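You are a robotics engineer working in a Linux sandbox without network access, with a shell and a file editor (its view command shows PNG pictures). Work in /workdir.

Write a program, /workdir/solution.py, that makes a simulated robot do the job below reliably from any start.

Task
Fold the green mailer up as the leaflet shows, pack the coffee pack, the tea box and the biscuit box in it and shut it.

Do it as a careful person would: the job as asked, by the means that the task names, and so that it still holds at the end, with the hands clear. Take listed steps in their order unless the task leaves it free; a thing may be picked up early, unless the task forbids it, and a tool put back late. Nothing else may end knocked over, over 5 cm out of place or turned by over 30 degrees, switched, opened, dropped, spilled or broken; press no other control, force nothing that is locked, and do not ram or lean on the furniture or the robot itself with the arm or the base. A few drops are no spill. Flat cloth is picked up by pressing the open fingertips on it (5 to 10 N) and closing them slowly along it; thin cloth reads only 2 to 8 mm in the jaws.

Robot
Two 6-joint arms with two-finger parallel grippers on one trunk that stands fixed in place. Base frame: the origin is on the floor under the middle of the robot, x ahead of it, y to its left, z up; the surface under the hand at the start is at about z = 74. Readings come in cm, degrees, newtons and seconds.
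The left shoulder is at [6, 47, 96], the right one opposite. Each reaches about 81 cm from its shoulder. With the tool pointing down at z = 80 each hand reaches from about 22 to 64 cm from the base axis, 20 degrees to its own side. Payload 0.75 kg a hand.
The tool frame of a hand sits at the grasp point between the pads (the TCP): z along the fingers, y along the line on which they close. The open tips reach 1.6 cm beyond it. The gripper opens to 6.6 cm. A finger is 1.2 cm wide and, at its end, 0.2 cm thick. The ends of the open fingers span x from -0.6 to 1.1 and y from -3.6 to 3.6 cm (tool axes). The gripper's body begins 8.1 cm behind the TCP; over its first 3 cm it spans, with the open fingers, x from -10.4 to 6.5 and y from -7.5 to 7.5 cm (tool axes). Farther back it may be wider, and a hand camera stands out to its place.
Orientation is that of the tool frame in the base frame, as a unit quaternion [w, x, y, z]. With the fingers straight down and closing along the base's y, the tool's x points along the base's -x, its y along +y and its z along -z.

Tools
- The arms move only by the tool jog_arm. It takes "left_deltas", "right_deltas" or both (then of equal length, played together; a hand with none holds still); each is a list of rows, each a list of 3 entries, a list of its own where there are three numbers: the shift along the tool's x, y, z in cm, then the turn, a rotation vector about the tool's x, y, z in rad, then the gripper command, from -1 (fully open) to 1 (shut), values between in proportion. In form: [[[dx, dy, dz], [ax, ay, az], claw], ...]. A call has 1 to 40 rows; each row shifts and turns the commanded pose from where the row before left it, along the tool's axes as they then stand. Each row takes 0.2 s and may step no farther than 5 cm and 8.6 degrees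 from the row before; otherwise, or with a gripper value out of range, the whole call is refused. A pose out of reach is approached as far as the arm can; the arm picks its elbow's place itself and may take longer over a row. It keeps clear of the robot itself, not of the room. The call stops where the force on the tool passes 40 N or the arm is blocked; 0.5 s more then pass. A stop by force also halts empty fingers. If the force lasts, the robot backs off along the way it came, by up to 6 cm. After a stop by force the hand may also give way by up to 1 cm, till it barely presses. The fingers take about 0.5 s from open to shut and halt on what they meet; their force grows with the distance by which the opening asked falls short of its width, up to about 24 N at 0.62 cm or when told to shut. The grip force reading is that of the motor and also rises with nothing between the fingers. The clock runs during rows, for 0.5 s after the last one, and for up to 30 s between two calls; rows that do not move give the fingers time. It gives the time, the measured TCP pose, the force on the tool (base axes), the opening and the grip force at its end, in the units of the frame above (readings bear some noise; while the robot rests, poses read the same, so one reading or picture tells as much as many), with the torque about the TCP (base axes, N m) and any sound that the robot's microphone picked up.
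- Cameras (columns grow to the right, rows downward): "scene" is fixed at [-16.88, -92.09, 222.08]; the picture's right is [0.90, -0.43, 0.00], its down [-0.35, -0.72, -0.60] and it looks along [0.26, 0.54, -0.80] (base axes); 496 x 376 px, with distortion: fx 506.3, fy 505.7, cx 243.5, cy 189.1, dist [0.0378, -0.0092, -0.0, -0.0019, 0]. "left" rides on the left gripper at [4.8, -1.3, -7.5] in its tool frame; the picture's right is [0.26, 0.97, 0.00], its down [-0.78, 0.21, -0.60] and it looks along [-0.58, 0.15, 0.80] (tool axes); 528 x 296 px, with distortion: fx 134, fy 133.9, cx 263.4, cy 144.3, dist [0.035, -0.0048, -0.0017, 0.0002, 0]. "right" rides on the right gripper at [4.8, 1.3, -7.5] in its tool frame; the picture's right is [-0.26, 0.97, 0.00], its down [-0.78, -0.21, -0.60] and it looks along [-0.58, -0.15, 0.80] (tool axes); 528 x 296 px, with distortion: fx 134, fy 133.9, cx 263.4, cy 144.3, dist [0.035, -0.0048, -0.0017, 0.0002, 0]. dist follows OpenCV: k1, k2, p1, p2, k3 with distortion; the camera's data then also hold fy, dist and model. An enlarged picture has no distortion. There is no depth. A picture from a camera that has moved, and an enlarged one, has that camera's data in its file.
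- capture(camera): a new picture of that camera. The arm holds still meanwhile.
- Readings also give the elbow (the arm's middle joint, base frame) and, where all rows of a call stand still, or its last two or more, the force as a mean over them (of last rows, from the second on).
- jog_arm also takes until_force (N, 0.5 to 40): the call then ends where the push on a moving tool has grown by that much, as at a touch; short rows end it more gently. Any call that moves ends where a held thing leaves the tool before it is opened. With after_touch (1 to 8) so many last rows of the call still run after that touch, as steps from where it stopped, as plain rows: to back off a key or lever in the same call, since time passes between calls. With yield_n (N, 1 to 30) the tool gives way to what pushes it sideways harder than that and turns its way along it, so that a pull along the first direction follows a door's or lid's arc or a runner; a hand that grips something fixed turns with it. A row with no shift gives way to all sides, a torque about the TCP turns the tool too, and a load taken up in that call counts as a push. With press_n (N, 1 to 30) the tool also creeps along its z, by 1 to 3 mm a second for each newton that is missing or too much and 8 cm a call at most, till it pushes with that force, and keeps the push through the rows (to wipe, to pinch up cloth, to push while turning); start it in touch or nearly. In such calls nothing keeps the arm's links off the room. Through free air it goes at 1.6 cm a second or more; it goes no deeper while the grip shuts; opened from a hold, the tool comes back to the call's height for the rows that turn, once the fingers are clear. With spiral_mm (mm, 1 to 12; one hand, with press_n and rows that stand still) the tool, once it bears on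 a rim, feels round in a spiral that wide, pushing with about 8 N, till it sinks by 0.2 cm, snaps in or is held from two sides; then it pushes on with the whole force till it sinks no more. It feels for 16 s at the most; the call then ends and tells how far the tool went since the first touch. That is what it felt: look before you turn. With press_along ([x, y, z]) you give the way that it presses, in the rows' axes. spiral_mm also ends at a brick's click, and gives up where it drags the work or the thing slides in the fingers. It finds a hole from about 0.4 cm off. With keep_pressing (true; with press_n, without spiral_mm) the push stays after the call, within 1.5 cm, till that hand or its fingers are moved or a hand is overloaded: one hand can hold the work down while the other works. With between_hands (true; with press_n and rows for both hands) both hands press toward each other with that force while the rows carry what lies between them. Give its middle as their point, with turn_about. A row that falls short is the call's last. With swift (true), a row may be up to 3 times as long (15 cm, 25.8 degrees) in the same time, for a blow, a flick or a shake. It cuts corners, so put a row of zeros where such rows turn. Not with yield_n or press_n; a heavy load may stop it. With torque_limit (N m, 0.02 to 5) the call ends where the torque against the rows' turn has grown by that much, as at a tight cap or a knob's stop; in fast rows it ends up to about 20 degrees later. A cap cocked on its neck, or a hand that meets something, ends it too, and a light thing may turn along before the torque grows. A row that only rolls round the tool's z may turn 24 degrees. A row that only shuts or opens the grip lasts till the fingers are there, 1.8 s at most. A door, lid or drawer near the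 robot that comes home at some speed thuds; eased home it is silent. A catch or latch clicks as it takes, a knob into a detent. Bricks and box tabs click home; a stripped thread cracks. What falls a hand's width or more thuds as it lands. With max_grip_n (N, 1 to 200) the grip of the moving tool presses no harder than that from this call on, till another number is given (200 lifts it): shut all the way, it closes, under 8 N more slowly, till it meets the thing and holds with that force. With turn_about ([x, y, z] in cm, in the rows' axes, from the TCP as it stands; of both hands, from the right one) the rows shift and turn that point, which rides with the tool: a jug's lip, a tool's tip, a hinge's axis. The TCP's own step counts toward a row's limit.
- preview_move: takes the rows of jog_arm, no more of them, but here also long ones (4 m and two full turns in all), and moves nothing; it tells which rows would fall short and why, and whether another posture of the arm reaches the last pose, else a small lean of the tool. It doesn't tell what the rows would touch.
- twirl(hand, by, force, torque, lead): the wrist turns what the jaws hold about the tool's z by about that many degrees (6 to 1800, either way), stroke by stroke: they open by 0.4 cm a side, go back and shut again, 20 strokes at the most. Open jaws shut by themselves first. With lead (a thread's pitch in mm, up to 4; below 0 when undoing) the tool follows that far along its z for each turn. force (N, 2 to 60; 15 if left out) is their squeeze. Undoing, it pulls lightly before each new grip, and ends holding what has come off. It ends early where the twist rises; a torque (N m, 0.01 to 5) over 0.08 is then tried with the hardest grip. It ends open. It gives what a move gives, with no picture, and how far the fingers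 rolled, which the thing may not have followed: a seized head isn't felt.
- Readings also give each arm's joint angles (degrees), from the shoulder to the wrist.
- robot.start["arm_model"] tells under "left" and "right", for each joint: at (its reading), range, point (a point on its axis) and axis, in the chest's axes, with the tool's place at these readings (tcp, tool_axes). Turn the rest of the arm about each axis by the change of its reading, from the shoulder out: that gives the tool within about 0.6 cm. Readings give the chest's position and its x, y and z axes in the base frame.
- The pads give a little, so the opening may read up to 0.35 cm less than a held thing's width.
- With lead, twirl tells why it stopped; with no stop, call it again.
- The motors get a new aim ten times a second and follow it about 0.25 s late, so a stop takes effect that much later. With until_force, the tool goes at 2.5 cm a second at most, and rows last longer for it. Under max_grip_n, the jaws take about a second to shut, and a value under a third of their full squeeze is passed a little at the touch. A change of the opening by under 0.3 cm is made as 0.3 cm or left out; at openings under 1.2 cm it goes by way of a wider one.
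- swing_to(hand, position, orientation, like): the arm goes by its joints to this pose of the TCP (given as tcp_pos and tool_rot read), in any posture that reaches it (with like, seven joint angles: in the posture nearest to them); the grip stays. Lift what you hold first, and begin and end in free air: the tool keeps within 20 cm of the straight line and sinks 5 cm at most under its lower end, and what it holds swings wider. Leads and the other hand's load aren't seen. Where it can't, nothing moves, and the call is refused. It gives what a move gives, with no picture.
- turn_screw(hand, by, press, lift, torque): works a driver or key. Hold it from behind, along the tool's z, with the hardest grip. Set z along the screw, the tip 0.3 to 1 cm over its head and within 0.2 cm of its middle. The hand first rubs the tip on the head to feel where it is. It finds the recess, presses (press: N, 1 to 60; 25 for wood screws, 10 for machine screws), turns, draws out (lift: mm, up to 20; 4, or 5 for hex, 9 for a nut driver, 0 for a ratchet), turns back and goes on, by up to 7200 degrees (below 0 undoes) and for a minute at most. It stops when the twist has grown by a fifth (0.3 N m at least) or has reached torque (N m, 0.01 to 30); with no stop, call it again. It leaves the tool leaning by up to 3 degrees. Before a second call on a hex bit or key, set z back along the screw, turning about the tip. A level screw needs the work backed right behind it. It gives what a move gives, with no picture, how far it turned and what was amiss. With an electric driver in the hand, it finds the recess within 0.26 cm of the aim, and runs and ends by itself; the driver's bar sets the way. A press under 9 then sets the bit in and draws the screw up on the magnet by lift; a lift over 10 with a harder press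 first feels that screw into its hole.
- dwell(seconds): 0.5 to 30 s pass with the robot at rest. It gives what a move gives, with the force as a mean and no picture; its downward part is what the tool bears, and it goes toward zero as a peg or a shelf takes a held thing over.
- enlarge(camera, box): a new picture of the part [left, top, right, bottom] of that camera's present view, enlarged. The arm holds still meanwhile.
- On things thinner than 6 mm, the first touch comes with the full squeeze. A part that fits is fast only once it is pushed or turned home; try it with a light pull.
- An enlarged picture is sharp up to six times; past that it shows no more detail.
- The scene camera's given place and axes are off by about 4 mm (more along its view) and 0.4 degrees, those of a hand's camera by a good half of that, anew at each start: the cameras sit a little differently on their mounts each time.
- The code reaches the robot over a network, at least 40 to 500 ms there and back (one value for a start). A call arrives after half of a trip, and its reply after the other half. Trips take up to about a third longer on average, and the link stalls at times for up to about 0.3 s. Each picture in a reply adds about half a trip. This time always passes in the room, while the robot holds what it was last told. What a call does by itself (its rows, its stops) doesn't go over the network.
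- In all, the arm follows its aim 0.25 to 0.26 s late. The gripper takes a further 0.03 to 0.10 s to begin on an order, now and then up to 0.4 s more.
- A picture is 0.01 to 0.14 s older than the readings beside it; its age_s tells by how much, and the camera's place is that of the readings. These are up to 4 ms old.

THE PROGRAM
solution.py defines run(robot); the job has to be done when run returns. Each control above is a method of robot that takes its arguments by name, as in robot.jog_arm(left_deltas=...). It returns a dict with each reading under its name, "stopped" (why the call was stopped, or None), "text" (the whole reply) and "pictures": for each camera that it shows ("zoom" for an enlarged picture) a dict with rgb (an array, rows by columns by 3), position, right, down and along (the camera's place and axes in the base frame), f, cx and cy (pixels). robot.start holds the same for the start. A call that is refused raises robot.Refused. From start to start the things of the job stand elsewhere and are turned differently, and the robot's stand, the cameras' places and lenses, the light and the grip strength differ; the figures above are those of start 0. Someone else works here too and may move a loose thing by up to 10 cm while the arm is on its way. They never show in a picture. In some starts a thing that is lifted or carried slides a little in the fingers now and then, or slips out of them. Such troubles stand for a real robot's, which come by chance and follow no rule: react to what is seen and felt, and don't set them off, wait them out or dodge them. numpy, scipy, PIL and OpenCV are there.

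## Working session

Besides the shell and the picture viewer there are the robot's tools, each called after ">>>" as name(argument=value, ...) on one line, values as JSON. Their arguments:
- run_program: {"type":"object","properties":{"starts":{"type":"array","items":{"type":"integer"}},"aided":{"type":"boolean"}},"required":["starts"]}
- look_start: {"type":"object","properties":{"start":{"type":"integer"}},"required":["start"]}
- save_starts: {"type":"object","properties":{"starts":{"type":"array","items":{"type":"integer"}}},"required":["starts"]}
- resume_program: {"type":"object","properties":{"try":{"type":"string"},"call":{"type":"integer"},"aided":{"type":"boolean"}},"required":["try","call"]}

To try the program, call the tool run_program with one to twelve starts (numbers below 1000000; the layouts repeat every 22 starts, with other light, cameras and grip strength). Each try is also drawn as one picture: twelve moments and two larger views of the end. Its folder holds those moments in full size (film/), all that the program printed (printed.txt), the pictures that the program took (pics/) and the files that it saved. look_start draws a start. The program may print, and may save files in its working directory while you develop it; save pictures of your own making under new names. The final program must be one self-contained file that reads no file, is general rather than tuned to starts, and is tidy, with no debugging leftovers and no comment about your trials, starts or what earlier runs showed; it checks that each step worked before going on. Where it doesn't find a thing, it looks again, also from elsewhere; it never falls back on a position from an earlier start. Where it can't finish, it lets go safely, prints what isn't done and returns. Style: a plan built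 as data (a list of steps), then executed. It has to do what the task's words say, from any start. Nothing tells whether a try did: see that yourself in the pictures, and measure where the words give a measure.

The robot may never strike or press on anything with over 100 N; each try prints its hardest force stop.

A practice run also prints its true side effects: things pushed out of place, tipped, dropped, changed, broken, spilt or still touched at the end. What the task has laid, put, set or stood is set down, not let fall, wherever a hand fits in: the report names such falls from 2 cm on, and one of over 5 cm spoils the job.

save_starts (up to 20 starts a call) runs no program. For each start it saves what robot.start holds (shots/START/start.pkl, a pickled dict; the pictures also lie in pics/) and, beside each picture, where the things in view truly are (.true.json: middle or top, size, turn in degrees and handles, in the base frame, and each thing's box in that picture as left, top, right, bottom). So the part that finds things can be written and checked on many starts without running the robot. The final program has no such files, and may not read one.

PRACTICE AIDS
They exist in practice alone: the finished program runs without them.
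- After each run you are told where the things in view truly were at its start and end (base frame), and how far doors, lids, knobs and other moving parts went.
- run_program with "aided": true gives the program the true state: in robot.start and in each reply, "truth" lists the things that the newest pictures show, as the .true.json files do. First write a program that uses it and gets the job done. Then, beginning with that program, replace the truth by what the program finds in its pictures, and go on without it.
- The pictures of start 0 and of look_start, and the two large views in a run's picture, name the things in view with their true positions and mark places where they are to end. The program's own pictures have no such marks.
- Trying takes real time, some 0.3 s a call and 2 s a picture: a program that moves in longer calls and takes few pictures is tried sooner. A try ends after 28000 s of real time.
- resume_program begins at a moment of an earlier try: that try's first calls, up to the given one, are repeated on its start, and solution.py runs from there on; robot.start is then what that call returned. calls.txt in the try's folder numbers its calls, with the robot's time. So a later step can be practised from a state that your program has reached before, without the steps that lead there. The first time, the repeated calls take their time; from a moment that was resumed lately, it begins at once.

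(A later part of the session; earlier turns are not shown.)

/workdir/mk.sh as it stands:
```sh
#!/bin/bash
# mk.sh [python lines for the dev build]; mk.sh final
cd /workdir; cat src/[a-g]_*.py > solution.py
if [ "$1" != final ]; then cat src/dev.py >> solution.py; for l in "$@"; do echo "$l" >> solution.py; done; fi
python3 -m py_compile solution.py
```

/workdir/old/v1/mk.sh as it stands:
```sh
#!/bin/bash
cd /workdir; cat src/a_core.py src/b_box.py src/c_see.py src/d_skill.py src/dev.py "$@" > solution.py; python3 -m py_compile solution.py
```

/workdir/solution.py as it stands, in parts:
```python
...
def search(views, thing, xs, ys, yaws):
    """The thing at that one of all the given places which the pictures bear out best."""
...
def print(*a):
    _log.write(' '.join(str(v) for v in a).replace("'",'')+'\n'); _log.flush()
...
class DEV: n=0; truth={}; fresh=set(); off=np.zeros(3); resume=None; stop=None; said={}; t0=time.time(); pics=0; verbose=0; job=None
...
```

```bash
cd /workdir && cat src/c_see.py
```

```text
# ---------------------------------------------------------------- pictures

def hues(rgb):
    """Redness, blueness and brightness of a picture, as logarithms that are zero for the table."""
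    r, g, b = np.moveaxis(rgb[::4, ::4], -1, 0)
    beige = rgb[::4, ::4][(b > 0.6 * r) & (b < r) & (r > 0.93 * g) & (r < 1.25 * g) & (g > 60)]
    table = np.median(beige / beige[:, 1:2], 0) * np.percentile(beige[:, 1], 70) if len(beige) else vec(170, 160, 145)
    red, green, blue = np.moveaxis(np.log((cv2.GaussianBlur(rgb, (0, 0), 0.7) + 10) / (table + 10)), -1, 0)
    return red - green, blue - green, green


def is_green(rgb):
    return rgb[..., 1] - np.maximum(rgb[..., 0], rgb[..., 2]) > 0.11 * (rgb[..., 1] + 12)


def blobs(mask):
    """The mask without its specks, each of its patches filled up to its hull."""
    mask = cv2.morphologyEx(np.uint8(mask), cv2.MORPH_OPEN, np.ones((3, 3)))
    mask = cv2.morphologyEx(mask, cv2.MORPH_CLOSE, np.ones((5, 5)))
    for outline in cv2.findContours(mask, cv2.RETR_EXTERNAL, cv2.CHAIN_APPROX_SIMPLE)[0]:
        cv2.fillConvexPoly(mask, cv2.convexHull(outline), 1)
    return mask > 0


def sort_colours(rgb):
    """For each pixel, whether it shows the mailer, one of its cut edges, one of the goods, or something pale."""
    red, blue, light = hues(rgb)
    green = is_green(rgb) & (red < -0.13) & (light > -2.2)
    yellow = blobs((blue < -0.35) & (blue < -2.2 * red) & (red > -0.08)) & ~green
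    scarlet = blobs((red > 0.38) & (blue > -0.3 * red)) & ~green & ~yellow
    fringed = cv2.dilate(np.uint8(yellow | scarlet), np.ones((3, 3))) > 0
    brown = blobs((red > 0.075 - 0.015 * light) & (red + 0.7 * blue > 0.07) & ~fringed) & ~green & ~fringed
    pale = (light > -0.85) & ~(green | yellow | scarlet)
    bare = pale & (np.abs(red) < 0.1) & (np.abs(blue + 0.04) < 0.17) & ~brown
    tint = np.where(light > -1.7, np.clip(red, -0.35, 0), -0.35).astype(np.float32)
    cut = np.clip(cv2.morphologyEx(tint, cv2.MORPH_TOPHAT, np.ones((7, 7))) / 0.15 - 0.3, 0, 1)
    cut *= cv2.blur(np.float32(green), (9, 9)) > 0.3
    masks = {'mailer': green, 'tea box': yellow, 'biscuit box': scarlet, 'coffee pack': brown,
             'pale': pale, 'bare': bare, 'cut': cut}
    return {name: np.float32(mask) for name, mask in masks.items()}


class View:
    """A picture, freed of distortion, with the place and axes (right, down, along) of its camera."""

    def __init__(self, picture, arm=None, q=None):
        self.focus = vec(picture['f'], picture.get('fy', picture['f']))
        self.centre = vec(picture['cx'], picture['cy'])
        self.rgb = np.asarray(picture['rgb'], np.float32)
        if picture.get('dist') is not None:
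            lens = np.vstack([np.column_stack([np.diag(self.focus), self.centre]), Z])
            self.rgb = cv2.undistort(self.rgb, lens, np.array(picture['dist'], float))
        self.shows = sort_colours(self.rgb)
        self.given = (np.array(picture['position'], float),
                      np.column_stack([picture[k] for k in ('right', 'down', 'along')]).astype(float))
        self.arm, self.q, self.camera = arm, q, self.given
        if arm:
            p, R = arm.read_pose(q)
            self.mount = R.T @ (self.given[0] - p), R.T @ self.given[1]
            self.correct(arm.errors)

    def correct(self, errors):
        """Puts the camera where it truly is, by the errors of its arm or, if it is fixed, by its own."""
        if self.arm:
            p, R = self.arm.true_pose(self.q, errors)
            self.camera = p + R @ (self.mount[0] + errors[14:17]), R @ turn_by(errors[11:14]) @ self.mount[1]
        else:
            self.camera = self.given[0] + errors[:3], turn_by(errors[3:]) @ self.given[1]
        return self

    def project(self, points):
        d = (points - self.camera[0]) @ self.camera[1]
        return d[..., :2] / np.maximum(d[..., 2:], 1e-3) * self.focus + self.centre

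    def colours(self, pixels):
        """Colours at pixel positions; black outside the picture."""
        at = [pixels[..., 1], pixels[..., 0]]
        return np.stack([map_coordinates(self.rgb[..., c], at, order=1) for c in range(3)], -1)

    def rays(self):
        rows, columns = np.indices(self.rgb.shape[:2])
        rays = np.dstack([(np.dstack([columns, rows]) - self.centre) / self.focus, np.ones(rows.shape)])
        return rays @ self.camera[1].T / np.linalg.norm(rays, axis=2, keepdims=True)

    def evidence(self, thing):
        """For each pixel, how far it speaks for a thing (up to 1) or against it (-1).

        Seen from above, glare can make the goods as pale as the table; in the box all that is pale is glare.
        Patches that reach beyond the table do not count."""
        shows = self.shows
        if thing.name == 'mailer':
            return shows['mailer'] - shows['bare']
        origin, rays = self.camera[0], self.rays()
        ground = origin + rays * (TABLE - origin[2]) / np.minimum(rays[..., 2:], -1e-3)
        patches = cv2.connectedComponents(np.uint8(shows[thing.name]))[1]
        outside = np.isin(patches, patches[(np.abs(ground[..., :2] - (40, 0)) > (45, 64)).any(2)])
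        others = ['mailer', 'tea box', 'biscuit box'] + ['coffee pack'] * (thing.name != 'biscuit box')
        steep = rays[..., 2] < -cos(28)
        against = np.max([shows['bare'] * np.where(steep, 0.2, 1), *(shows[name] for name in others)], 0)
        if thing.base:
            against = np.where(shows['pale'], -0.5, against)
        return np.where(patches > 0, ~outside, -against).astype(np.float32)

    def cover(self, thing):
        """Mask of the pixels that a thing would cover."""
        mask = np.zeros(self.rgb.shape[:2], np.uint8)
        for face in thing.faces():
            d = (face - self.camera[0]) @ self.camera[1]
            ahead = d[:, 2] > 1
            if not ahead.all():
                cut = ahead != np.roll(ahead, -1)
                a, b = d[cut], np.roll(d, -1, 0)[cut]
                d = np.vstack([d[ahead], a + (b - a) * (1 - a[:, 2:]) / (b - a)[:, 2:]])
            if len(d):
                pixels = np.int32(16 * (d[:, :2] / d[:, 2:] * self.focus + self.centre))
                cv2.fillConvexPoly(mask, cv2.convexHull(pixels), 1, shift=4)
        return mask

    def pixel_size(self, thing):
        return np.linalg.norm(thing.origin - self.camera[0]) / self.focus[0]


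def agreement(views, thing):
    """A function that tells by how many square cm the pictures bear out a guess at this thing."""
    pictures = [(view, view.evidence(thing), view.pixel_size(thing) ** 2) for view in views]

    def score(guess):
        masks = [view.cover(guess) for view, _, _ in pictures]
        return sum(cv2.mean(evidence, mask)[0] * cv2.countNonZero(mask) * area
                   for (_, evidence, area), mask in zip(pictures, masks))
    return score


def likeness(views, thing):
    """From 0 to 1, how well the outline of a thing fits the pictures; 0 if they hardly show it."""
    right = wrong = 0.0
    for view in views:
        evidence, mask, size = view.evidence(thing), view.cover(thing), view.pixel_size(thing)
        gap = cv2.distanceTransform(1 - mask, cv2.DIST_L2, 3) * size
        right += (evidence[mask > 0] > 0).sum() * size ** 2
        wrong += ((evidence[(gap > 0) & (gap < 2.5)] == 1).sum() - evidence[mask > 0].clip(max=0).sum()) * size ** 2
    return right / (right + wrong) if right > 12 else 0.0


def climb(score, x, moves, scales):
    """Goes uphill by ever smaller moves."""
    best = score(x)
    for scale in scales:
        start = None
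        while start is not x:
            start = x
            for move in (sign * scale * np.asarray(m) for m in moves for sign in (1, -1)):
                while (there := score(x + move)) > best + 1e-3:
                    x, best = x + move, there
    return x, best


def search(views, thing, xs, ys, yaws):
    """The thing at that one of all the given places which the pictures bear out best."""
    rng = np.random.default_rng(0)
    faces = thing.at((0, 0, 0)).faces()
    sizes = np.array([np.sort(np.ptp(face, axis=0))[1:].prod() for face in faces])
    points = np.vstack([rng.dirichlet(np.full(len(face), 0.3), count) @ face
                        for face, count in zip(faces, np.int32(min(260 / sizes.sum(), 1) * sizes) + 1)])
    shifts = np.array(list(product(xs, ys, [0])), float)
    scores = np.zeros((len(yaws), len(shifts)))
    for view in views:
        evidence = np.pad(view.evidence(thing), 1)
        for i, yaw in enumerate(yaws):
            pixels = view.project(points @ turn(Z, yaw).T + shifts[:, None])
            column, row = np.int32(np.clip(pixels + 1.5, 0, np.array(evidence.shape[::-1]) - 1)).T
            scores[i] += evidence[row, column].sum(0)
    guesses = [thing.at((*shifts[j, :2], yaw)) for j, yaw in zip(scores.argmax(1), yaws)]
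    return max(guesses, key=agreement(views, guesses[scores.max(1).argmax()]))


def fit_good(views, good):
    """Fits the place of one of the goods to pictures."""
    score = agreement(views, good)
    return good.at(climb(lambda x: score(good.at(x)), good.place, np.diag([1, 1, 10.0]), (1, 0.4, 0.15, 0.06))[0])


# ---------------------------------------------------------------- the mailer's edges

EDGE_SPACING = 0.5


def panel_edges():
    """Points along the panels' outlines: panel number, place, outward direction, and whether no crease is there."""
    samples = []
    for i, (name, panel) in enumerate(PANELS.items()):
        middle = panel.outline.mean(0)
        joined = [HULLS[other] for other in PANELS if other == panel.parent or PANELS[other].parent == name]
        for a, b in zip(panel.outline, np.roll(panel.outline, -1, 0)):
            out = unit([b[1] - a[1], a[0] - b[0]])
            out *= np.sign(out @ (a - middle))
            count = max(1, int(np.linalg.norm(b - a) / EDGE_SPACING))
            for at in a + (b - a) * (np.arange(count)[:, None] + 0.5) / count:
                samples.append((i, (*at, 0), (*out, 0), min((hull @ (*at, 1)).max() for hull in joined) > 0.1))
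    return map(np.array, zip(*samples))


EDGE_PANEL, EDGE_AT, EDGE_OUT, EDGE_CUT = panel_edges()
Match = namedtuple('Match', 'panel at pixel normal')


def placed(mailer, panel, at):
    """Points of the flat blank, carried along by their panels."""
    turns, shifts = map(np.array, zip(*mailer.frames.values()))
    return np.einsum('nij,nj->ni', turns[panel], at) + shifts[panel]


def meets_card(mailer, origin, rays):
    """Whether each ray meets a panel."""
    meets = np.zeros(len(rays), bool)
    for name, (R, t) in mailer.frames.items():
        o, d, hull = (origin - t) @ R, rays @ R, HULLS[name]
        s = (CARD / 2 - o[2]) / np.where(np.abs(d[:, 2]) < 1e-9, 1e-9, d[:, 2])
        meets |= (s > 0) & (((o[:2] + s[:, None] * d[:, :2]) @ hull[:, :2].T + hull[:, 2]).max(1) < 0.1)
    return meets


def silhouette(view, mailer):
    """The edge points that stand out against the room: panel, place, pixel and outward normal."""
    origin, axes = view.camera
    middle = EDGE_AT + Z * CARD / 2
    points = placed(mailer, EDGE_PANEL, middle)
    out, along, up = (placed(mailer, EDGE_PANEL, middle + d) - points for d in (EDGE_OUT, np.cross(EDGE_OUT, Z), Z))
    rays = points - origin
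    far = np.linalg.norm(rays, axis=1, keepdims=True)
    beside = np.cross(along, rays)
    beside *= np.sign((beside * out).sum(1, keepdims=True)) / np.linalg.norm(beside, axis=1, keepdims=True)
    free = rays @ axes[:, 2] > 0.4 * far[:, 0]
    for gap in (0.25, 0.25 + 2.5 * far / view.focus[0]):
        free &= ~meets_card(mailer, origin, rays + beside * gap)
    face = np.sign((beside * up).sum(1, keepdims=True)) * CARD / 2
    points, at = (points + face * up)[free], (middle + face * Z)[free]
    pixel = view.project(points)
    run = view.project(points + 0.05 * along[free]) - pixel
    normal = run[:, ::-1] * (1, -1) / (np.linalg.norm(run, axis=1, keepdims=True) + 1e-9)
    normal *= np.sign(((view.project(points + 0.05 * beside[free]) - pixel) * normal).sum(1, keepdims=True))
    return Match(EDGE_PANEL[free], at, pixel, normal)


def match_edges(view, mailer, reach):
    """Finds where the green ends within so many pixels of the mailer's silhouette."""
    guess = silhouette(view, mailer)
    steps = np.arange(-reach - 3, reach + 3.01, 0.5)
    colours = view.colours(guess.pixel[:, None] + steps[None, :, None] * guess.normal[:, None])
    found, offsets = [], []
    for i, (g, c) in enumerate(zip(is_green(colours), colours)):
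        ends = [k for k in np.flatnonzero(g[:-1] & ~g[1:]) if 6 <= k < len(g) - 7
                and g[k - 5:k].all() and not g[k + 2:k + 7].any() and c[k + 6].sum() > 1.25 * c[k - 5].sum()]
        if ends:
            k = min(ends, key=lambda k: abs(steps[k]))
            rise = c[k + 6] - c[k - 5]
            share = np.clip((c[k - 5:k + 7] - c[k - 5]) @ rise / (rise @ rise), 0, 1)
            found.append(i)
            offsets.append(steps[k + 6] - 0.5 * (share.sum() - 0.5))
    panel, at, pixel, normal = (a[np.array(found, int)] for a in guess)
    return Match(panel, at, pixel + normal * np.reshape(offsets, (-1, 1)), normal)


def misfits(views, matches, mailer, scale):
    """How many pixels each matched edge point is off, with the weight of the large errors cut down."""
    errors = np.concatenate([((view.project(placed(mailer, m.panel, m.at)) - m.pixel) * m.normal).sum(1)
                             for view, m in zip(views, matches)])
    return np.sign(errors) * scale * np.sqrt(np.log1p((0.5 * errors / scale) ** 2))


def settle(views, start, spread, apply, reaches):
    """Fits numbers, known to lie near start, to the mailer's edges; apply makes a mailer of them."""
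    def residuals(x):
        return np.r_[misfits(views, matches, apply(x), max(reach / 6, 0.3)), (x - start) / spread]

    x = start
    for reach in reaches:
        mailer = apply(x)
        matches = [match_edges(view, mailer, reach) for view in views]
        x = least_squares(residuals, x, method='lm', max_nfev=8 * len(x), xtol=1e-4, ftol=1e-4).x
    return x


def calibrate(arms, views, blank):
    """Fits both arms' errors and the blank's place to the hands' pictures of the flat blank."""
    def apply(x):
        arms['left'].errors, arms['right'].errors = np.split(x[3:], 2)
        for view in views:
            view.correct(view.arm.errors)
        return blank.at(x[:3])

    start, spread = np.r_[blank.place, np.zeros(34)], np.r_[3, 3, 5, Arm.SPREAD, Arm.SPREAD]
    return apply(settle(views, start, spread, apply, (24, 18, 12, 6, 3, 2)))


def calibrate_scene(view, blank):
    """The errors of the fixed camera's place and turn, from its picture of the blank."""
    def apply(x):
        view.correct(x)
        return blank

    return settle([view], np.zeros(6), vec(0.6, 0.6, 0.6, 0.5, 0.5, 0.5), apply, (16, 8, 4, 2))


def cut_edge_support(views, mailer):
    """A function that tells how many cm of a guess's cut edges run along the tan lines in the pictures."""
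    lines = [cv2.GaussianBlur(cv2.dilate(view.shows['cut'], np.ones((3, 3))), (0, 0), 0.25 / view.pixel_size(mailer))
             for view in views]

    def score(guess):
        points = placed(guess, EDGE_PANEL[EDGE_CUT], EDGE_AT[EDGE_CUT] + Z * CARD / 2)
        return EDGE_SPACING * sum(map_coordinates(line, view.project(points).T[::-1], order=1).sum()
                                  for view, line in zip(views, lines))
    return score


def fit_mailer(views, expected, before, locked):
    """Fits the mailer's place, and those of its folds that are creased but not locked, to pictures.

    What they don't show stays as expected; what was to change may be anywhere on its way."""
    names = [name for name in FOLDS if name not in locked and (expected.folds[name] or before.folds[name])]
    start, old = (np.r_[box.place, [box.folds[name] for name in names]] for box in (expected, before))
    slack = np.r_[1, 1, 4, np.full(len(names), 6.0)] + np.abs(start - old) / 3
    basis = dict(zip(['x', 'y', 'yaw'] + names, np.diag([1, 1, 3] + [8.0] * len(names))))
    moves = list(basis.values())
    pairs = [basis[a] - basis[b] for a, b in zip(names, names[1:]) if (PANELS[a].axis == PANELS[b].axis).all()]
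    areas, lines = agreement(views, expected), cut_edge_support(views, expected)

    def apply(x):
        return Mailer(x[:3], {**expected.folds, **dict(zip(names, x[3:]))})

    def score(x):
        guess = apply(x)
        return areas(guess) + lines(guess) - 3 * np.log1p(((x - start) / slack) ** 2).sum()

    def sweep(x):
        for i in range(3, len(x)):
            angles = np.arange(min(start[i], old[i]) - 32, max(start[i], old[i]) + 33, 8)
            x = max([x] + [np.r_[x[:i], angle, x[i + 1:]] for angle in angles], key=score)
        return x

    firsts = np.linspace(start, old, 3 if np.abs(start - old).max() > 2 else 1)
    firsts = [*firsts, *(climb(score, x, moves[:3], [1])[0] for x in firsts)]
    x = max((climb(score, sweep(x), moves, [1]) for x in firsts), key=lambda found: found[1])[0]
    x = climb(score, sweep(x), moves + pairs, (1, 0.4))[0]
    return apply(settle(views, x, np.r_[1, 1, 3, np.full(len(names), 3.0)], apply, (5, 3, 2)))
```

```bash
cd /workdir && cat src/d_skill.py src/e_fold.py
```

```text
# ---------------------------------------------------------------- looking and getting about

# Joint angles from which a hand's camera sees the middle of the table in many different ways.
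SURVEY = [(44, 19, 100, 29, 30, -18), (31, 10, 120, 60, 35, 15), (46, 33, 73, 37, 45, -74),
          (23, 26, 95, 55, 51, -115), (55, 40, 48, 3, 80, -78), (45, 9, 114, 0, 50, 20),
          (58, 32, 73, 4, 67, 10), (44, 24, 91, 10, 36, 86), (62, 20, 104, -35, 32, 115)]
# From where a hand looks at the mailer, first and when in doubt: v and w of its fingertips, and its lean.
VANTAGES = [[(19, 21, 18), (29, 15, 52)], [(27, 29, 30)]]
LOOKOUTS = [(25, 42, 108), (44, 36, 104), (33, 20, 108)]


def lookout(hand, number=0):
    """A pose high over the hand's own side of the table; the first is where it waits."""
    return Pose(vec(*LOOKOUTS[number]) * (1, SIDE[hand], 1), DOWN, SHUT)


class Cell:
    """The robot, with what it has seen of the things on the table."""

    def __init__(self, robot):
        self.rig = Rig(robot)
        self.box = self.seen = None  # the mailer as it should be by now, and as it was last seen
        self.locked = set()  # folds that can no longer move
        self.goods = {}
        self.holder = None  # the hand that has hold of the front wall
        self.load = {}  # for a hand that carries one of the goods, that good's name and corners in the tool frame
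        self.scene, self.scene_errors = View(robot.start['pictures']['scene']), np.zeros(6)

    def note(self, folds):
        self.box = self.box.but(folds)

    def clearance(self, hand, q, grip):
        """How much room an arm would have at these joint angles."""
        rig, other = self.rig, OTHER[hand]
        points, carried = arm_points(rig.arms[hand], q, grip), None
        if hand in self.load:
            (p, R), (carried, corners) = rig.arms[hand].true_pose(q), self.load[hand]
            points = np.vstack([points, p + corners @ R.T])
        things = [self.box] * bool(self.box) + [g for g in self.goods.values() if g.name != carried and not g.base]
        return min(room_distance(points).min(), *(thing.distance(points).min() for thing in things),
                   cdist(points, arm_points(rig.arms[other], rig.joints(other), rig.grip[other])).min() - 2)

    def route(self, hand, end, grip):
        """The plainest way by joint angles that keeps clear of everything, or else the one with most room."""
        arm, start = self.rig.arms[hand], self.rig.goal[hand]

        def raised(q, by):
            p, R = arm.true_pose(q)
            higher = arm.joints_for(p + by * Z, R, q)
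            return q if higher is None else higher

        def room(route):
            legs = [np.linspace(a, b, int(np.abs(b - a).max() / 4) + 2)[1:] for a, b in zip([start] + route, route)]
            return min(self.clearance(hand, q, grip) for q in np.vstack(legs))

        enough = min(3.3, self.clearance(hand, start, grip), self.clearance(hand, end, grip)) - 0.3
        tried = []
        for via in ([], [self.rig.solve(hand, lookout(hand))]):
            for first, last in ((0, 0), (3, 3), (7, 0), (0, 7), (7, 7), (15, 15)):
                route = [raised(start, first)] * (first > 0) + via + [raised(end, last)] * (last > 0) + [end]
                tried.append((room(route), route))
                if tried[-1][0] >= enough:
                    return route
        return max(tried, key=lambda found: found[0])[1]

    def travel(self, hand, pose, bend=0):
        """Takes a hand through free air to a pose."""
        rig = self.rig
        end = rig.solve(hand, pose, bend=bend)
        if np.abs(end - rig.goal[hand]).max() > 0.1 or pose.grip != rig.grip[hand]:
            rig.steer({hand: self.route(hand, end, pose.grip)}, {hand: pose.grip}, carrying=hand in self.load)
        if hand in rig.astray or np.abs(rig.joints(hand) - end).max() > 6:
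            rig.swing(hand, end)

    def park(self, *hands):
        for hand in hands:
            self.travel(hand, lookout(hand))

    def picture(self, hand):
        picture = self.rig.call('capture', camera=hand)['pictures'][hand]
        return View(picture, self.rig.arms[hand], self.rig.joints(hand))

    def overview(self):
        return View(self.rig.call('capture', camera='scene')['pictures']['scene']).correct(self.scene_errors)

    def close_up(self):
        """The scene camera's enlarged picture of the mailer."""
        pixels, size = self.scene.project(np.vstack(self.box.faces())), self.scene.rgb.shape[1::-1]
        corners = np.clip([pixels.min(0) - 22, pixels.max(0) + 22], 0, size)
        reply = self.rig.call('enlarge', camera='scene', box=np.int32(corners).ravel().tolist())
        return View(reply['pictures']['zoom']).correct(self.scene_errors)

    def survey(self):
        """Finds the blank and the goods, and learns the errors of the arms and cameras from the blank."""
        rig, views, self.box = self.rig, [], None
        for hand in HANDS:
            rig.arms[hand].errors = np.zeros(17)
            rig.swing(hand, rig.solve(hand, lookout(hand)))
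        rig.move({hand: lookout(hand) for hand in HANDS}, rest=3)
        for hand in HANDS:
            for q in [*SURVEY, rig.goal[hand]]:
                rig.steer({hand: [vec(*q)]}, {hand: SHUT})
                rig.learn(hand)
                views.append(self.picture(hand))
        scene = self.overview()
        blank = search([scene] + views[::5], Mailer((0, 0, 0)),
                       np.arange(16, 52, 2), np.arange(-20, 25, 2), np.arange(-180, 180, 5))
        blank = calibrate(rig.arms, views, blank)
        if np.sort([likeness([view], blank) for view in views])[3] < 0.85:
            raise Trouble('the pictures of the blank do not agree')
        self.box = blank
        self.scene_errors = calibrate_scene(self.close_up(), blank)
        for name in SIZES:
            self.find(name, [scene.correct(self.scene_errors)] + views)
        self.seen = blank

    def vantage(self, hand, v, w, leaning):
        u = 9 if self.box.folds['back wall'] < 45 else 0
        pose = self.box.pose((u, v * SIDE[hand], w), mirrored(hand, lean(90, leaning, -90)))
        return lookout(hand, 2) if self.rig.arms[hand].joints_for(pose.p, pose.R) is None else pose

    def look(self, perhaps=None):
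        """Finds where the mailer lies and how it is folded, with more pictures if it is not as expected.

        Its folds may lie anywhere between the expected ones and those given, or else those last seen."""
        hands, views = [hand for hand in HANDS if hand != self.holder], []
        other = self.seen.but(perhaps or {})
        for stands, enough in zip(VANTAGES, (0.92, 0.8)):
            for hand, stand in product(hands, stands):
                self.travel(hand, self.vantage(hand, *stand))
                views.append(self.picture(hand))
            views.append(self.close_up())
            box = fit_mailer(views, self.box, other, self.locked)
            if likeness(views, box) < 0.92:
                near = [at + np.arange(-8, 9) * step for at, step in zip(self.box.place, (1.6, 1.6, 5))]
                moved = search(views, self.box, *near)
                moved = fit_mailer(views, moved, other.at(moved.place), self.locked)
                box = max(box, moved, key=lambda guess: likeness(views, guess))
            if likeness(views, box) > enough:
                self.box = self.seen = box
                return
        raise Trouble('the mailer is not to be seen clearly')

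    def approach(self, hand, pose, bend=0):
        """Travels to a pose at the mailer and checks that it still lies there."""
        self.travel(hand, pose, bend)
        if 0 < likeness([self.picture(hand)], self.box) < 0.7:
            raise Trouble('the mailer has moved')

    def in_box(self, place):
        return bool(self.locked) and (np.abs(self.box.local(vec(*place[:2], TABLE)))[:2] < (6, 9.5)).all()

    def recognise(self, name, views, near=None):
        """Searches pictures for one of the goods; None if it is not in them. Close by, it may lie on its side."""
        def best_in(xs, ys):
            return search(views, Good(name, (0, 0, 0)), xs, ys, np.arange(0, 180, 20)).place

        length, width, height = SIZES[name]
        sizes, good = [(length, width, height)], None
        if near is None:
            places, least = best_in(np.arange(18, 66, 2), np.arange(-58, 59, 2)) + np.outer((0, 60, 120), Z), 0.6
        else:
            places, least = [near, best_in(*(near[:2, None] + np.arange(-12, 13)))], 0.65
            sizes.append((length, height, width))
        for size, place in product(sizes, places):
            guess = fit_good(views, Good(name, place, CARD * self.in_box(place), size))
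            if likeness(views, guess) > least:
                good, least = guess, likeness(views, guess) + 0.04
        return good

    def find(self, name, views=()):
        """Searches the whole table for one of the goods, from one lookout after another."""
        good = views and self.recognise(name, views)
        for number in range(len(LOOKOUTS)):
            if not good:
                for hand in HANDS:
                    self.travel(hand, lookout(hand, number))
                good = self.recognise(name, [*map(self.picture, HANDS), self.overview()])
        if not good:
            raise Trouble(f'the {name} is nowhere to be seen')
        self.goods[name] = good

    def inspect(self, hand, name, over):
        """Looks at one of the goods from a pose over it, or on the table from beside that, where it does not glare.

        Tells whether it was seen there; if not, it is searched for."""
        rig, good, views = self.rig, self.goods[name], []
        stands = [shifted(over, over.R @ by) for by in ([0 * X] if good.base else [9 * Y, -9 * Y, 9 * X])]
        for stand in stands:
            if len(views) < 2 and rig.arms[hand].has_play(stand):
                if good.base or self.clearance(hand, rig.solve(hand, stand), stand.grip) > 2:
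                    self.travel(hand, stand)
                    views.append(self.picture(hand))
        seen = views and self.recognise(name, views, good.place)
        if seen:
            self.goods[name] = seen
        else:
            self.find(name)
        return bool(seen)


# ---------------------------------------------------------------- holding and moving the mailer

class Handler(Cell):
    """Holds the mailer down, or by its front wall, and shifts it over the table."""

    def lies_at(self, place, within):
        return (np.abs(self.box.place - place) < within).all()

    def press_down(self, hand, spot, axes, force, grip=SHUT, check=False):
        def at(w, down=0):
            return self.box.pose((*spot, w), axes, grip, push=(0, 0, -down))

        (self.approach if check else self.travel)(hand, at(8))
        self.rig.move({hand: [at(1.5), at(0.35), at(0.35, force)]}, step=2, rest=1)

    def lift_off(self, hand, by=10):
        pose = self.rig.target(hand)
        self.rig.move({hand: [pose, shifted(pose, by * Z)]})

    def slide(self, places, way_in, axes, down=0):
        """Sets a fingertip of each hand against the mailer and pushes it through places.

        way_in lists the left fingertip's points in the box frame; axes gives a hand's tool axes in that frame."""
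        def at(box, hand, point, force=0):
            return box.pose(vec(*point) * (1, SIDE[hand], 1), axes(box, hand), push=(0, 0, -force))

        rig, boxes = self.rig, [self.box]
        for hand in HANDS:
            self.approach(hand, at(self.box, hand, way_in[0]))
        for place in places:
            boxes += boxes[-1].on_the_way(place, 4)
        rig.move({h: [at(self.box, h, point) for point in way_in[1:]] for h in HANDS}, step=1.5, rest=1)
        rig.move({h: [at(box, h, way_in[-1], down) for box in boxes] for h in HANDS}, step=1, turn_step=3, rest=1)
        self.box = boxes[-1]
        rig.move({h: [at(self.box, h, point) for point in way_in[::-1]] for h in HANDS}, step=2)

    def lay_blank(self, place):
        """Steers the flat blank by the notches between its back ears and its wings.

        It trails the fingertips, so a small correction is overdone."""
        def axes(box, hand):
            x, y, _ = self.rig.arms[hand].shoulder - box.point(13, 12 * SIDE[hand], 0)
            return box.R.T @ lean(np.degrees(np.arctan2(y, x)), np.interp(np.hypot(x, y), [46, 72], [0, 45]))

        if self.lies_at(place, (4, 4, 8)):
            place = place + (place - self.box.place) / 2
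        nearer = np.r_[min(self.box.place[0], place[0]), self.box.place[1:]]
        self.slide([nearer, place], [(13.4, 13.9, 8), (13.4, 13.9, 0.8), (13.3, 13.5, 0.05), (12.95, 11.8, 0.05)],
                   axes, down=2)

    def push_blank(self, place):
        """Pushes the blank outward by the corners between its front ears and its side walls."""
        way_in = [(-7.8, 17.3, 8), (-7.8, 17.3, 1.2), (-7.6, 16.5, 0.6), (-7.4, 16.4, 0.1), (-6.9, 16.4, 0.05)]
        self.slide([place], way_in, lambda box, hand: turn(Y, 17) @ mirrored(hand, lean(90, 25, -90)), down=2)

    def draw_near(self, place):
        """Draws the box toward the robot by its back wall."""
        start = np.r_[self.box.point(-1.5, 0, 0)[:2], self.box.place[2]]
        self.slide([start, place], [(10, 17, 11), (9.8, 13.5, 2.8), (9.8, 8.5, 2.8), (9.1, 8.5, 2.8)],
                   lambda box, hand: mirrored(hand, lean(103, 53, 18)))

    def clamp_pose(self, hand, gap=0, angle=90, down=0, box=None):
        height = 4.3 if any(good.base for good in self.goods.values()) else 3.6
        point = vec(-6.15 - height * cos(angle), 4 * SIDE[hand], CARD / 2 + height * sin(angle))
        axes = turn(Y, max(angle, 80) - 90) @ mirrored(hand, lean(90, 30, 180))
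        return (box or self.box).pose(point, axes, grip_for(gap), push=(0, 0, -down))

    def clamp(self, hand, place=None):
        """Has a hand hold the front wall upright, and carries the mailer by it to a place.

        If the mailer is turned too far for that hand's wrist, the other hand first sets it straight."""
        rig, fresh = self.rig, self.holder != hand
        if fresh:
            if SIDE[hand] * self.box.place[2] > 17:
                self.clamp(OTHER[hand], (42, -2, 0))
            self.unclamp()
            self.park(OTHER[hand])
            angle = np.clip(0.75 * self.box.folds['front wall'] + 22.5, 62, 90)
            astride = self.clamp_pose(hand, 3.5 if self.locked else 5, angle)
            self.approach(hand, backed(astride, 9))
            rig.move({hand: astride}, step=1.5, rest=1)
            self.holder = hand
            closing = [(3, angle), (2, (angle + 90) / 2), (1, 90), (0, 90)]
            rig.move({hand: [self.clamp_pose(hand, *way) for way in closing]}, step=0.5, rest=4, max_grip_n=200)
            self.note({'front wall': 90})
        if place is not None and not self.lies_at(place, (1.5, 1.5, 4)):
            self.park(OTHER[hand])
            boxes, fresh = self.box.on_the_way(place, 4), True
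            rig.move({hand: [self.clamp_pose(hand, box=box) for box in boxes]}, step=1.5, turn_step=3, rest=1)
            self.box = boxes[-1]
        if fresh:
            rig.move({hand: self.clamp_pose(hand, down=6)})
            self.look()
            if np.linalg.norm(self.clamp_pose(hand).p - rig.pose(hand).p) > 2:
                self.unclamp()
                raise Trouble('the front wall is not in the jaws')

    def tip_back(self, angle):
        """Tips the clamped tray about the foot of its back wall, which lifts its flat sides off the table."""
        pose, foot, R = self.clamp_pose(self.holder), self.box.point(6.15, 0, 0), turn(self.box.R @ Y, angle)
        tipped = Pose(foot + R @ (pose.p - foot), R @ pose.R, pose.grip)
        self.rig.move({self.holder: tipped}, step=1, turn_step=4, rest=1)
        if not angle:
            self.rig.move({self.holder: self.clamp_pose(self.holder, down=6)})

    def unclamp(self):
        hand, self.holder = self.holder, None
        if hand:
            self.note({'front wall': 90 if self.locked else 79})
            astride = self.clamp_pose(hand, 3.5, 90 if self.locked else 84)
            self.rig.move({hand: self.rig.target(hand)})
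            self.rig.move({hand: self.rig.target(hand)._replace(grip=astride.grip)}, rest=3)
            self.rig.move({hand: [astride, backed(astride, 9)]}, step=2)
            self.park(hand)

    def carry_to(self, place):
        self.clamp(self.holder or 'left', place)
        self.unclamp()


# ---------------------------------------------------------------- folding the tray

# For an ear's fold: how the wrist leans toward u and v, and the tool's roll, for the left hand.
EAR_WRISTS = {
    'front': np.array([(-20, -3, 12, 105), (60, -5, 17, 105), (100, -8, 16, 90), (130, -4, 14, 90), (160, -2, 14, 90)]),
    'back': np.array([(-60, -17, 55, -35), (-20, -16, 54, -30), (30, -16, 53, -18), (100, -15, 53, 0),
                      (130, -19, 51, 13), (160, -28, 48, 25)]),
}


def span(first, last, step):
    """Even steps from first to last, without the first."""
    return np.linspace(first, last, int(abs(last - first) / step) + 2)[1:]


class Folder(Handler):
    """Folds the blank into a tray. Card springs back, so each crease is bent well past its angle."""

    def lift_wing(self):
        """Turns the right wing up a little with a fingertip against its edge, so that a finger gets under the lid."""
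        def at(angle, radius=5.47, inward=0.0, upward=0.0):
            along, across = Z * sin(angle) - Y * cos(angle), Z * cos(angle) + Y * sin(angle)
            point = vec(19.8, -9.18, CARD / 2) + along * radius - across * 0.1
            axes = lean(-90, np.interp(angle, [0, 20], [17, 4]), 90)
            return self.box.pose(point, axes, OPEN, -1, upward * across - inward * along)

        def pressed(angle):
            return at(angle, inward=np.interp(angle, [0, 14], [13, 15]), upward=min(1 + angle / 4, 3))

        rig, outside = self.rig, 6.4
        self.press_down('left', (19.8, 5.5), lean(90, 32), 24, check=True)
        self.travel('right', shifted(at(0, outside), 6 * Z))
        rig.move({'right': [shifted(at(0, outside), Z), at(0, outside), at(0, outside, upward=-2)]}, step=1.5, rest=1)
        rig.move({'right': at(0, upward=-2)}, step=0.3)
        rig.move({'right': at(0, inward=13, upward=-3)}, rest=2)
        rig.move({'right': [at(0, inward=13, upward=up) for up in (-2, -1.2, -0.5, 0, 0.5)]})
        for first, last in ((0, 7), (7, 15), (15, 42)):
            rig.move({'right': [*map(pressed, np.linspace(first, last, 8)[1:])]}, rest=2)
        rig.move({'right': [at(42), at(42, 7), shifted(at(0, 7.5), 6 * Z)]}, step=1.5)
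        self.lift_off('left')

    def fork(self, angle, v=-10, crease=6.15):
        """The open right hand with one finger under the lid, which is turned up about a crease."""
        point = vec(crease, 0, CARD / 2) + turn(-Y, angle) @ vec(19.35 - crease, v, 0.1)
        return self.box.pose(point, lean(-90, 58, np.interp(angle, [15, 90], [90, 0])), OPEN, -1)

    def get_under_lid(self):
        """Slides a finger in under the right wing; gives the angle at which it meets the lid."""
        u, _, w = self.box.spot('lid', 19.35, 0)
        start = np.clip(np.degrees(np.arctan2(w, u - 6.15)) - 10, 0, 80)
        self.travel('right', shifted(self.fork(start, -17), 5 * Z))
        self.rig.move({'right': [shifted(self.fork(start, -16), Z), self.fork(start, -16)]}, rest=1)
        self.rig.move({'right': self.fork(start)}, step=1, rest=1)
        return start

    def bend_front_wall(self):
        """Holds the front wall down and lifts the rest of the blank, so that this wall stays ajar."""
        rig = self.rig
        self.press_down('left', (-7.1, 3), turn(Y, 14) @ lean(90, 22), 20, check=True)
        self.get_under_lid()
        rig.move({'right': [self.fork(angle, crease=-6.15) for angle in span(0, 42, 6)]}, step=2, rest=1)
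        rig.wait(5)
        rig.move({'right': [self.fork(angle, crease=-6.15) for angle in span(42, 0, 6)]}, step=2, rest=1)
        rig.move({'right': [self.fork(0, -17), shifted(self.fork(0, -18), 5 * Z)]}, step=1.5)
        self.lift_off('left')

    def raise_back_wall(self):
        """Swings the lid over with the open right hand, then presses the back wall's crease with the left."""
        rig, box, fork, hinge = self.rig, self.box, self.fork, vec(6.15, 0, CARD / 2)

        def thumb(angle, force=0, v=3):
            point = hinge + turn(-Y, angle) @ vec(5.2, v, -np.interp(angle, [92, 120], [1, 0.2]))
            return box.pose(point, tilt(30, 30, 20), push=(0, 0, -force))

        def swing(first, last):
            rig.move({'right': [fork(angle) for angle in span(first, last, 8)]}, rest=1)
            self.note({'back wall': last, 'lid': 0})

        self.press_down('left', (-2.2, 6), lean(90, 30), 20, -0.8, check=True)
        swing(self.get_under_lid(), 92)
        rig.wait(6)
        swing(92, 45)
        self.lift_off('left')
        self.press_down('left', (1.8, 19.5), lean(90, 40), 24, OPEN)
        swing(45, 134)
        rig.wait(6)
        self.lift_off('left', 12)
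        self.travel('left', shifted(thumb(134), 8 * Z))
        rig.move({'left': [shifted(thumb(134), Z), thumb(134), thumb(138, 8)]}, step=1.5, rest=1)
        rig.move({'right': [fork(134, -19), shifted(fork(134, -22), 4 * Z)]})
        self.press_down('right', (1.8, -19.5), lean(-90, 40), 20, OPEN)
        rig.move({'left': [thumb(145, 20), thumb(150, 30)]}, step=0.5, rest=1)
        rig.wait(18)
        rig.move({'left': [*map(thumb, (150, 135, 120, 105, 92, 85)), shifted(thumb(85, v=14), 6 * Z)]}, step=1)
        self.lift_off('right')

    def raise_front_wall(self):
        """Scoops the front wall up near the hand that holds the blank, then bends it by its middle.

        The fingertip drags toward that hand meanwhile, so that the blank is not turned about it."""
        def at(angle, v, radius=5.0):
            behind = np.interp(angle, [0, 10, 90, 100], [-0.1, 0.1, 0.1, 0.2])
            point = vec(-6.15, v, CARD / 2) + turn(Y, angle) @ vec(-radius, 0, -behind)
            return self.box.pose(point, lean(180, 22, -90), np.interp(angle, [10, 40], [OPEN, 0]), 1)

        rig = self.rig
        self.press_down('left', (2.4, 13.5), lean(90, 45), 26, -0.3, check=True)
        self.travel('right', shifted(at(0, 7.5, 7.5), 6 * Z))
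        rig.move({'right': at(0, 7.5, 7.5)}, step=1.5)
        scoop = [at(0, 7.5, 6), at(10, 7.5, 5.7), at(25, 7.5, 5.4), at(40, 7.5, 5.2), at(55, 7.5), at(70, 7)]
        rig.move({'right': [*scoop, at(50, 6), at(30, 5, 5.3), at(30, 2, 5.3)]}, step=0.7)
        rig.move({'right': [at(a, np.interp(a, [55, 100], [2, 3.8])) for a in span(30, 140, 12)]}, step=0.7, rest=1)
        rig.wait(10)
        rig.move({'right': [*(at(angle, 3) for angle in (120, 100, 72)), shifted(at(72, 3), 8 * Z)]})
        self.lift_off('left')

    def fold_ear(self, hand, end, top, place):
        """Sweeps an ear round into the tray with a fingertip."""
        self.clamp(OTHER[hand], place)
        rig, box, side, way = self.rig, self.box, SIDE[hand], 1 if end == 'back' else -1
        wall = box.folds[end + ' wall']
        up, inward = vec(way * cos(wall), 0, sin(wall)), vec(-way * sin(wall), 0, cos(wall))

        def at(angle):
            height, radius, gap = 3.2, 4.6, 0.8
            if end == 'back':
                height = np.interp(angle, [0, 50], [2, height])
                radius = np.interp(angle, [-70, -30, 20], [7, 5, radius])
                gap = np.interp(angle, [-70, -30], [0, gap])
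            along, across = side * Y * cos(angle) + inward * sin(angle), inward * cos(angle) - side * Y * sin(angle)
            point = vec(way * 6.15, side * 10, CARD / 2) + up * height + along * radius - across * gap
            keys = EAR_WRISTS[end]
            return box.pose(point, mirrored(hand, tilt(*(np.interp(angle, keys[:, 0], k) for k in keys.T[1:]))))

        start = min(box.folds[f'{hand} {end} ear'] - 25, 20)
        self.travel(hand, shifted(backed(at(start), 4), 4 * Z))
        rig.move({hand: [backed(at(start), 4), at(start), *map(at, span(start, top, 10))]}, step=1.5, rest=1)
        rig.wait(10)
        rig.move({hand: [*map(at, span(top, 80, 10)), shifted(at(80), 7 * Z)]}, step=1.5)

    def curl_side(self, hand, place):
        """Gets a finger under a side and leads it over the ears, so that its creases keep a curl."""
        self.clamp(OTHER[hand], place)
        rig, side = self.rig, SIDE[hand]

        def at(v, w, u=-2, leaning=22, grip=0):
            axes = mirrored(hand, turn(Y, -10) @ lean(90, leaning, -90))
            return self.box.pose((u, side * v, w), axes, grip, side)

        def scoop(v, w):
            return at(v, w, -2.5, 40, OPEN)

        self.travel(hand, scoop(24.8, 7))
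        rig.move({hand: scoop(24.8, 0.4)}, step=1.5)
        self.tip_back(16)
        rig.move({hand: scoop(21.8, 0.4)}, step=0.7, rest=1)
        self.tip_back(0)
        over = [(8.5, 10), (6.2, 8.8), (5.2, 6.4), (5.5, 5)]
        way = [(21, 2, -1.5, 33, -0.7), (19.5, 4.4, -1, 25, -0.3), (16, 7, -1), (12, 9.3, -1.5), *over]
        rig.move({hand: [at(*p) for p in way]}, step=1.2, rest=1)
        rig.wait(6)
        rig.move({hand: [at(*p) for p in over[::-1] + [(12, 11), (15, 14)]]}, step=1.5)

    def right_back_wall(self, hand):
        """Pushes the back wall upright by the lid; where it leans, its ears stand in the way of the side."""
        def at(angle, v=9.3):
            point = self.box.but({'back wall': angle}).spot('lid', 20, v * SIDE[hand], -0.3)
            return self.box.pose(point, mirrored(hand, lean(100, 52)))

        self.travel(hand, at(66, 20))
        self.rig.move({hand: [at(66), at(88)]}, step=1.5, rest=3)
        self.rig.move({hand: [at(72), at(68, 20)]})
        self.note({'back wall': 90})

    def roll_side(self, hand, place):
        """Takes the curled side between the jaws, closes it round the ears and presses its tabs into the floor."""
        self.clamp(OTHER[hand], place)
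        if not self.locked:
            self.right_back_wall(hand)
        rig, side = self.rig, SIDE[hand]

        def jaws(outer_v, outer_w, inner_v, inner_w, down=0):
            across = vec(outer_v - inner_v, inner_w - outer_w)
            axes = mirrored(hand, turn(Y, -20) @ lean(90, np.degrees(np.arctan2(across[1], across[0])), -90))
            grip = grip_for(np.linalg.norm(across) - 0.2)
            return self.box.pose((-2.4, side * outer_v, outer_w), axes, grip, side, (0, 0, -down))

        def thumb(w, force=0):
            axes = mirrored(hand, turn(Y, -15) @ lean(90, 0, 180))
            return self.box.pose((-2, side * 9.7, w), axes, push=(0, 0, -force))

        self.travel(hand, jaws(18, 12, 15.5, 17.5))
        rig.move({hand: [jaws(18, 4.5, 15.5, 10), jaws(16, 3.5, 13.5, 9), jaws(10.7, 3.5, 8.2, 8.8)]}, step=2)
        closing = [(3.5, 8.4, 7.2, 2), (3.5, 8.45, 6, 6), (3.4, 8.4, 4.9, 6), (2.8, 8.1, 3.4, 4), (1.9, 7.8, 1.7)]
        rig.move({hand: [jaws(10.7, *rest) for rest in closing]}, step=0.5, turn_step=3, rest=1, max_grip_n=200)
        shut, clicks = jaws(10.1, 2, 9.9, 2), rig.clicks
        for _ in range(3):
            rig.move({hand: [jaws(10.7, 2, 8.7, 2), shut]}, step=0.3, rest=4)
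            rig.move({hand: shut}, rest=2, max_grip_n=10)
            rig.move({hand: shut._replace(push=-26 * Z)}, rest=4)
            rig.move({hand: shut})
            rig.move({hand: shut._replace(grip=grip_for(2))}, rest=3, max_grip_n=200)
            if rig.clicks > clicks:
                break
        rig.move({hand: [jaws(11.6, 2, 8.4, 2), backed(jaws(11.6, 2, 8.4, 2), 7.5)]})
        if rig.clicks > clicks or hand + ' inner wall' in self.locked:
            self.note({hand + panel: 90 for panel in (' outer wall', ' inner wall')})
            self.travel(hand, thumb(11))
            rig.move({hand: thumb(8)}, rest=1)
            for force in (10, 25):
                rig.move({hand: thumb(6.7, force)}, step=0.5, rest=3)
            rig.move({hand: [thumb(6.7), thumb(12)]})
            self.locked.add(hand + ' inner wall')
        else:
            raise Trouble('the tabs did not click home')

    def on_lid(self, angle, along, v, inward):
        return self.box.but({'lid': angle}).spot('lid', 12.45 + along, v, inward)

    def lean_lid_back(self):
        """Bends the lid back, out of the way of the hands."""
        def at(angle):
            return self.box.pose(self.on_lid(angle, 11, 5, 0.3), tilt(-45, 20, -90))

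        self.clamp('right')
        start = self.box.folds['lid'] + 15
        self.travel('left', backed(at(start), 6))
        self.rig.move({'left': [at(start), *map(at, span(start, -60, 15))]}, step=2, rest=1)
        self.rig.wait(8)
        self.rig.move({'left': [at(-30), at(0), at(15)]}, step=2)
```

```bash
cd /workdir && ./mk.sh final && wc solution.py && awk 'length>120' solution.py | wc -l && (python3 -m pyflakes solution.py || true) && python3 - <<'E'
import re,ast,collections
s=open('solution.py').read()
t=ast.parse(s)
defs=[n.name for n in ast.walk(t) if isinstance(n,(ast.FunctionDef,ast.ClassDef))]
defs+=[x.id for n in t.body if isinstance(n,ast.Assign) for tt in n.targets for x in ast.walk(tt) if isinstance(x,ast.Name)]
for d in set(defs):
    if len(re.findall(r'\b'+d+r'\b',s))<2: print('unused',d)
print([l for l in s.splitlines() if re.search(r'truth|open\(|pickle|trial|DEV',l)])
E
cp solution.py old/final_095.py
```

```text
 1939 11480 94053 solution.py
0
[]
python3.13: No module named pyflakes
```

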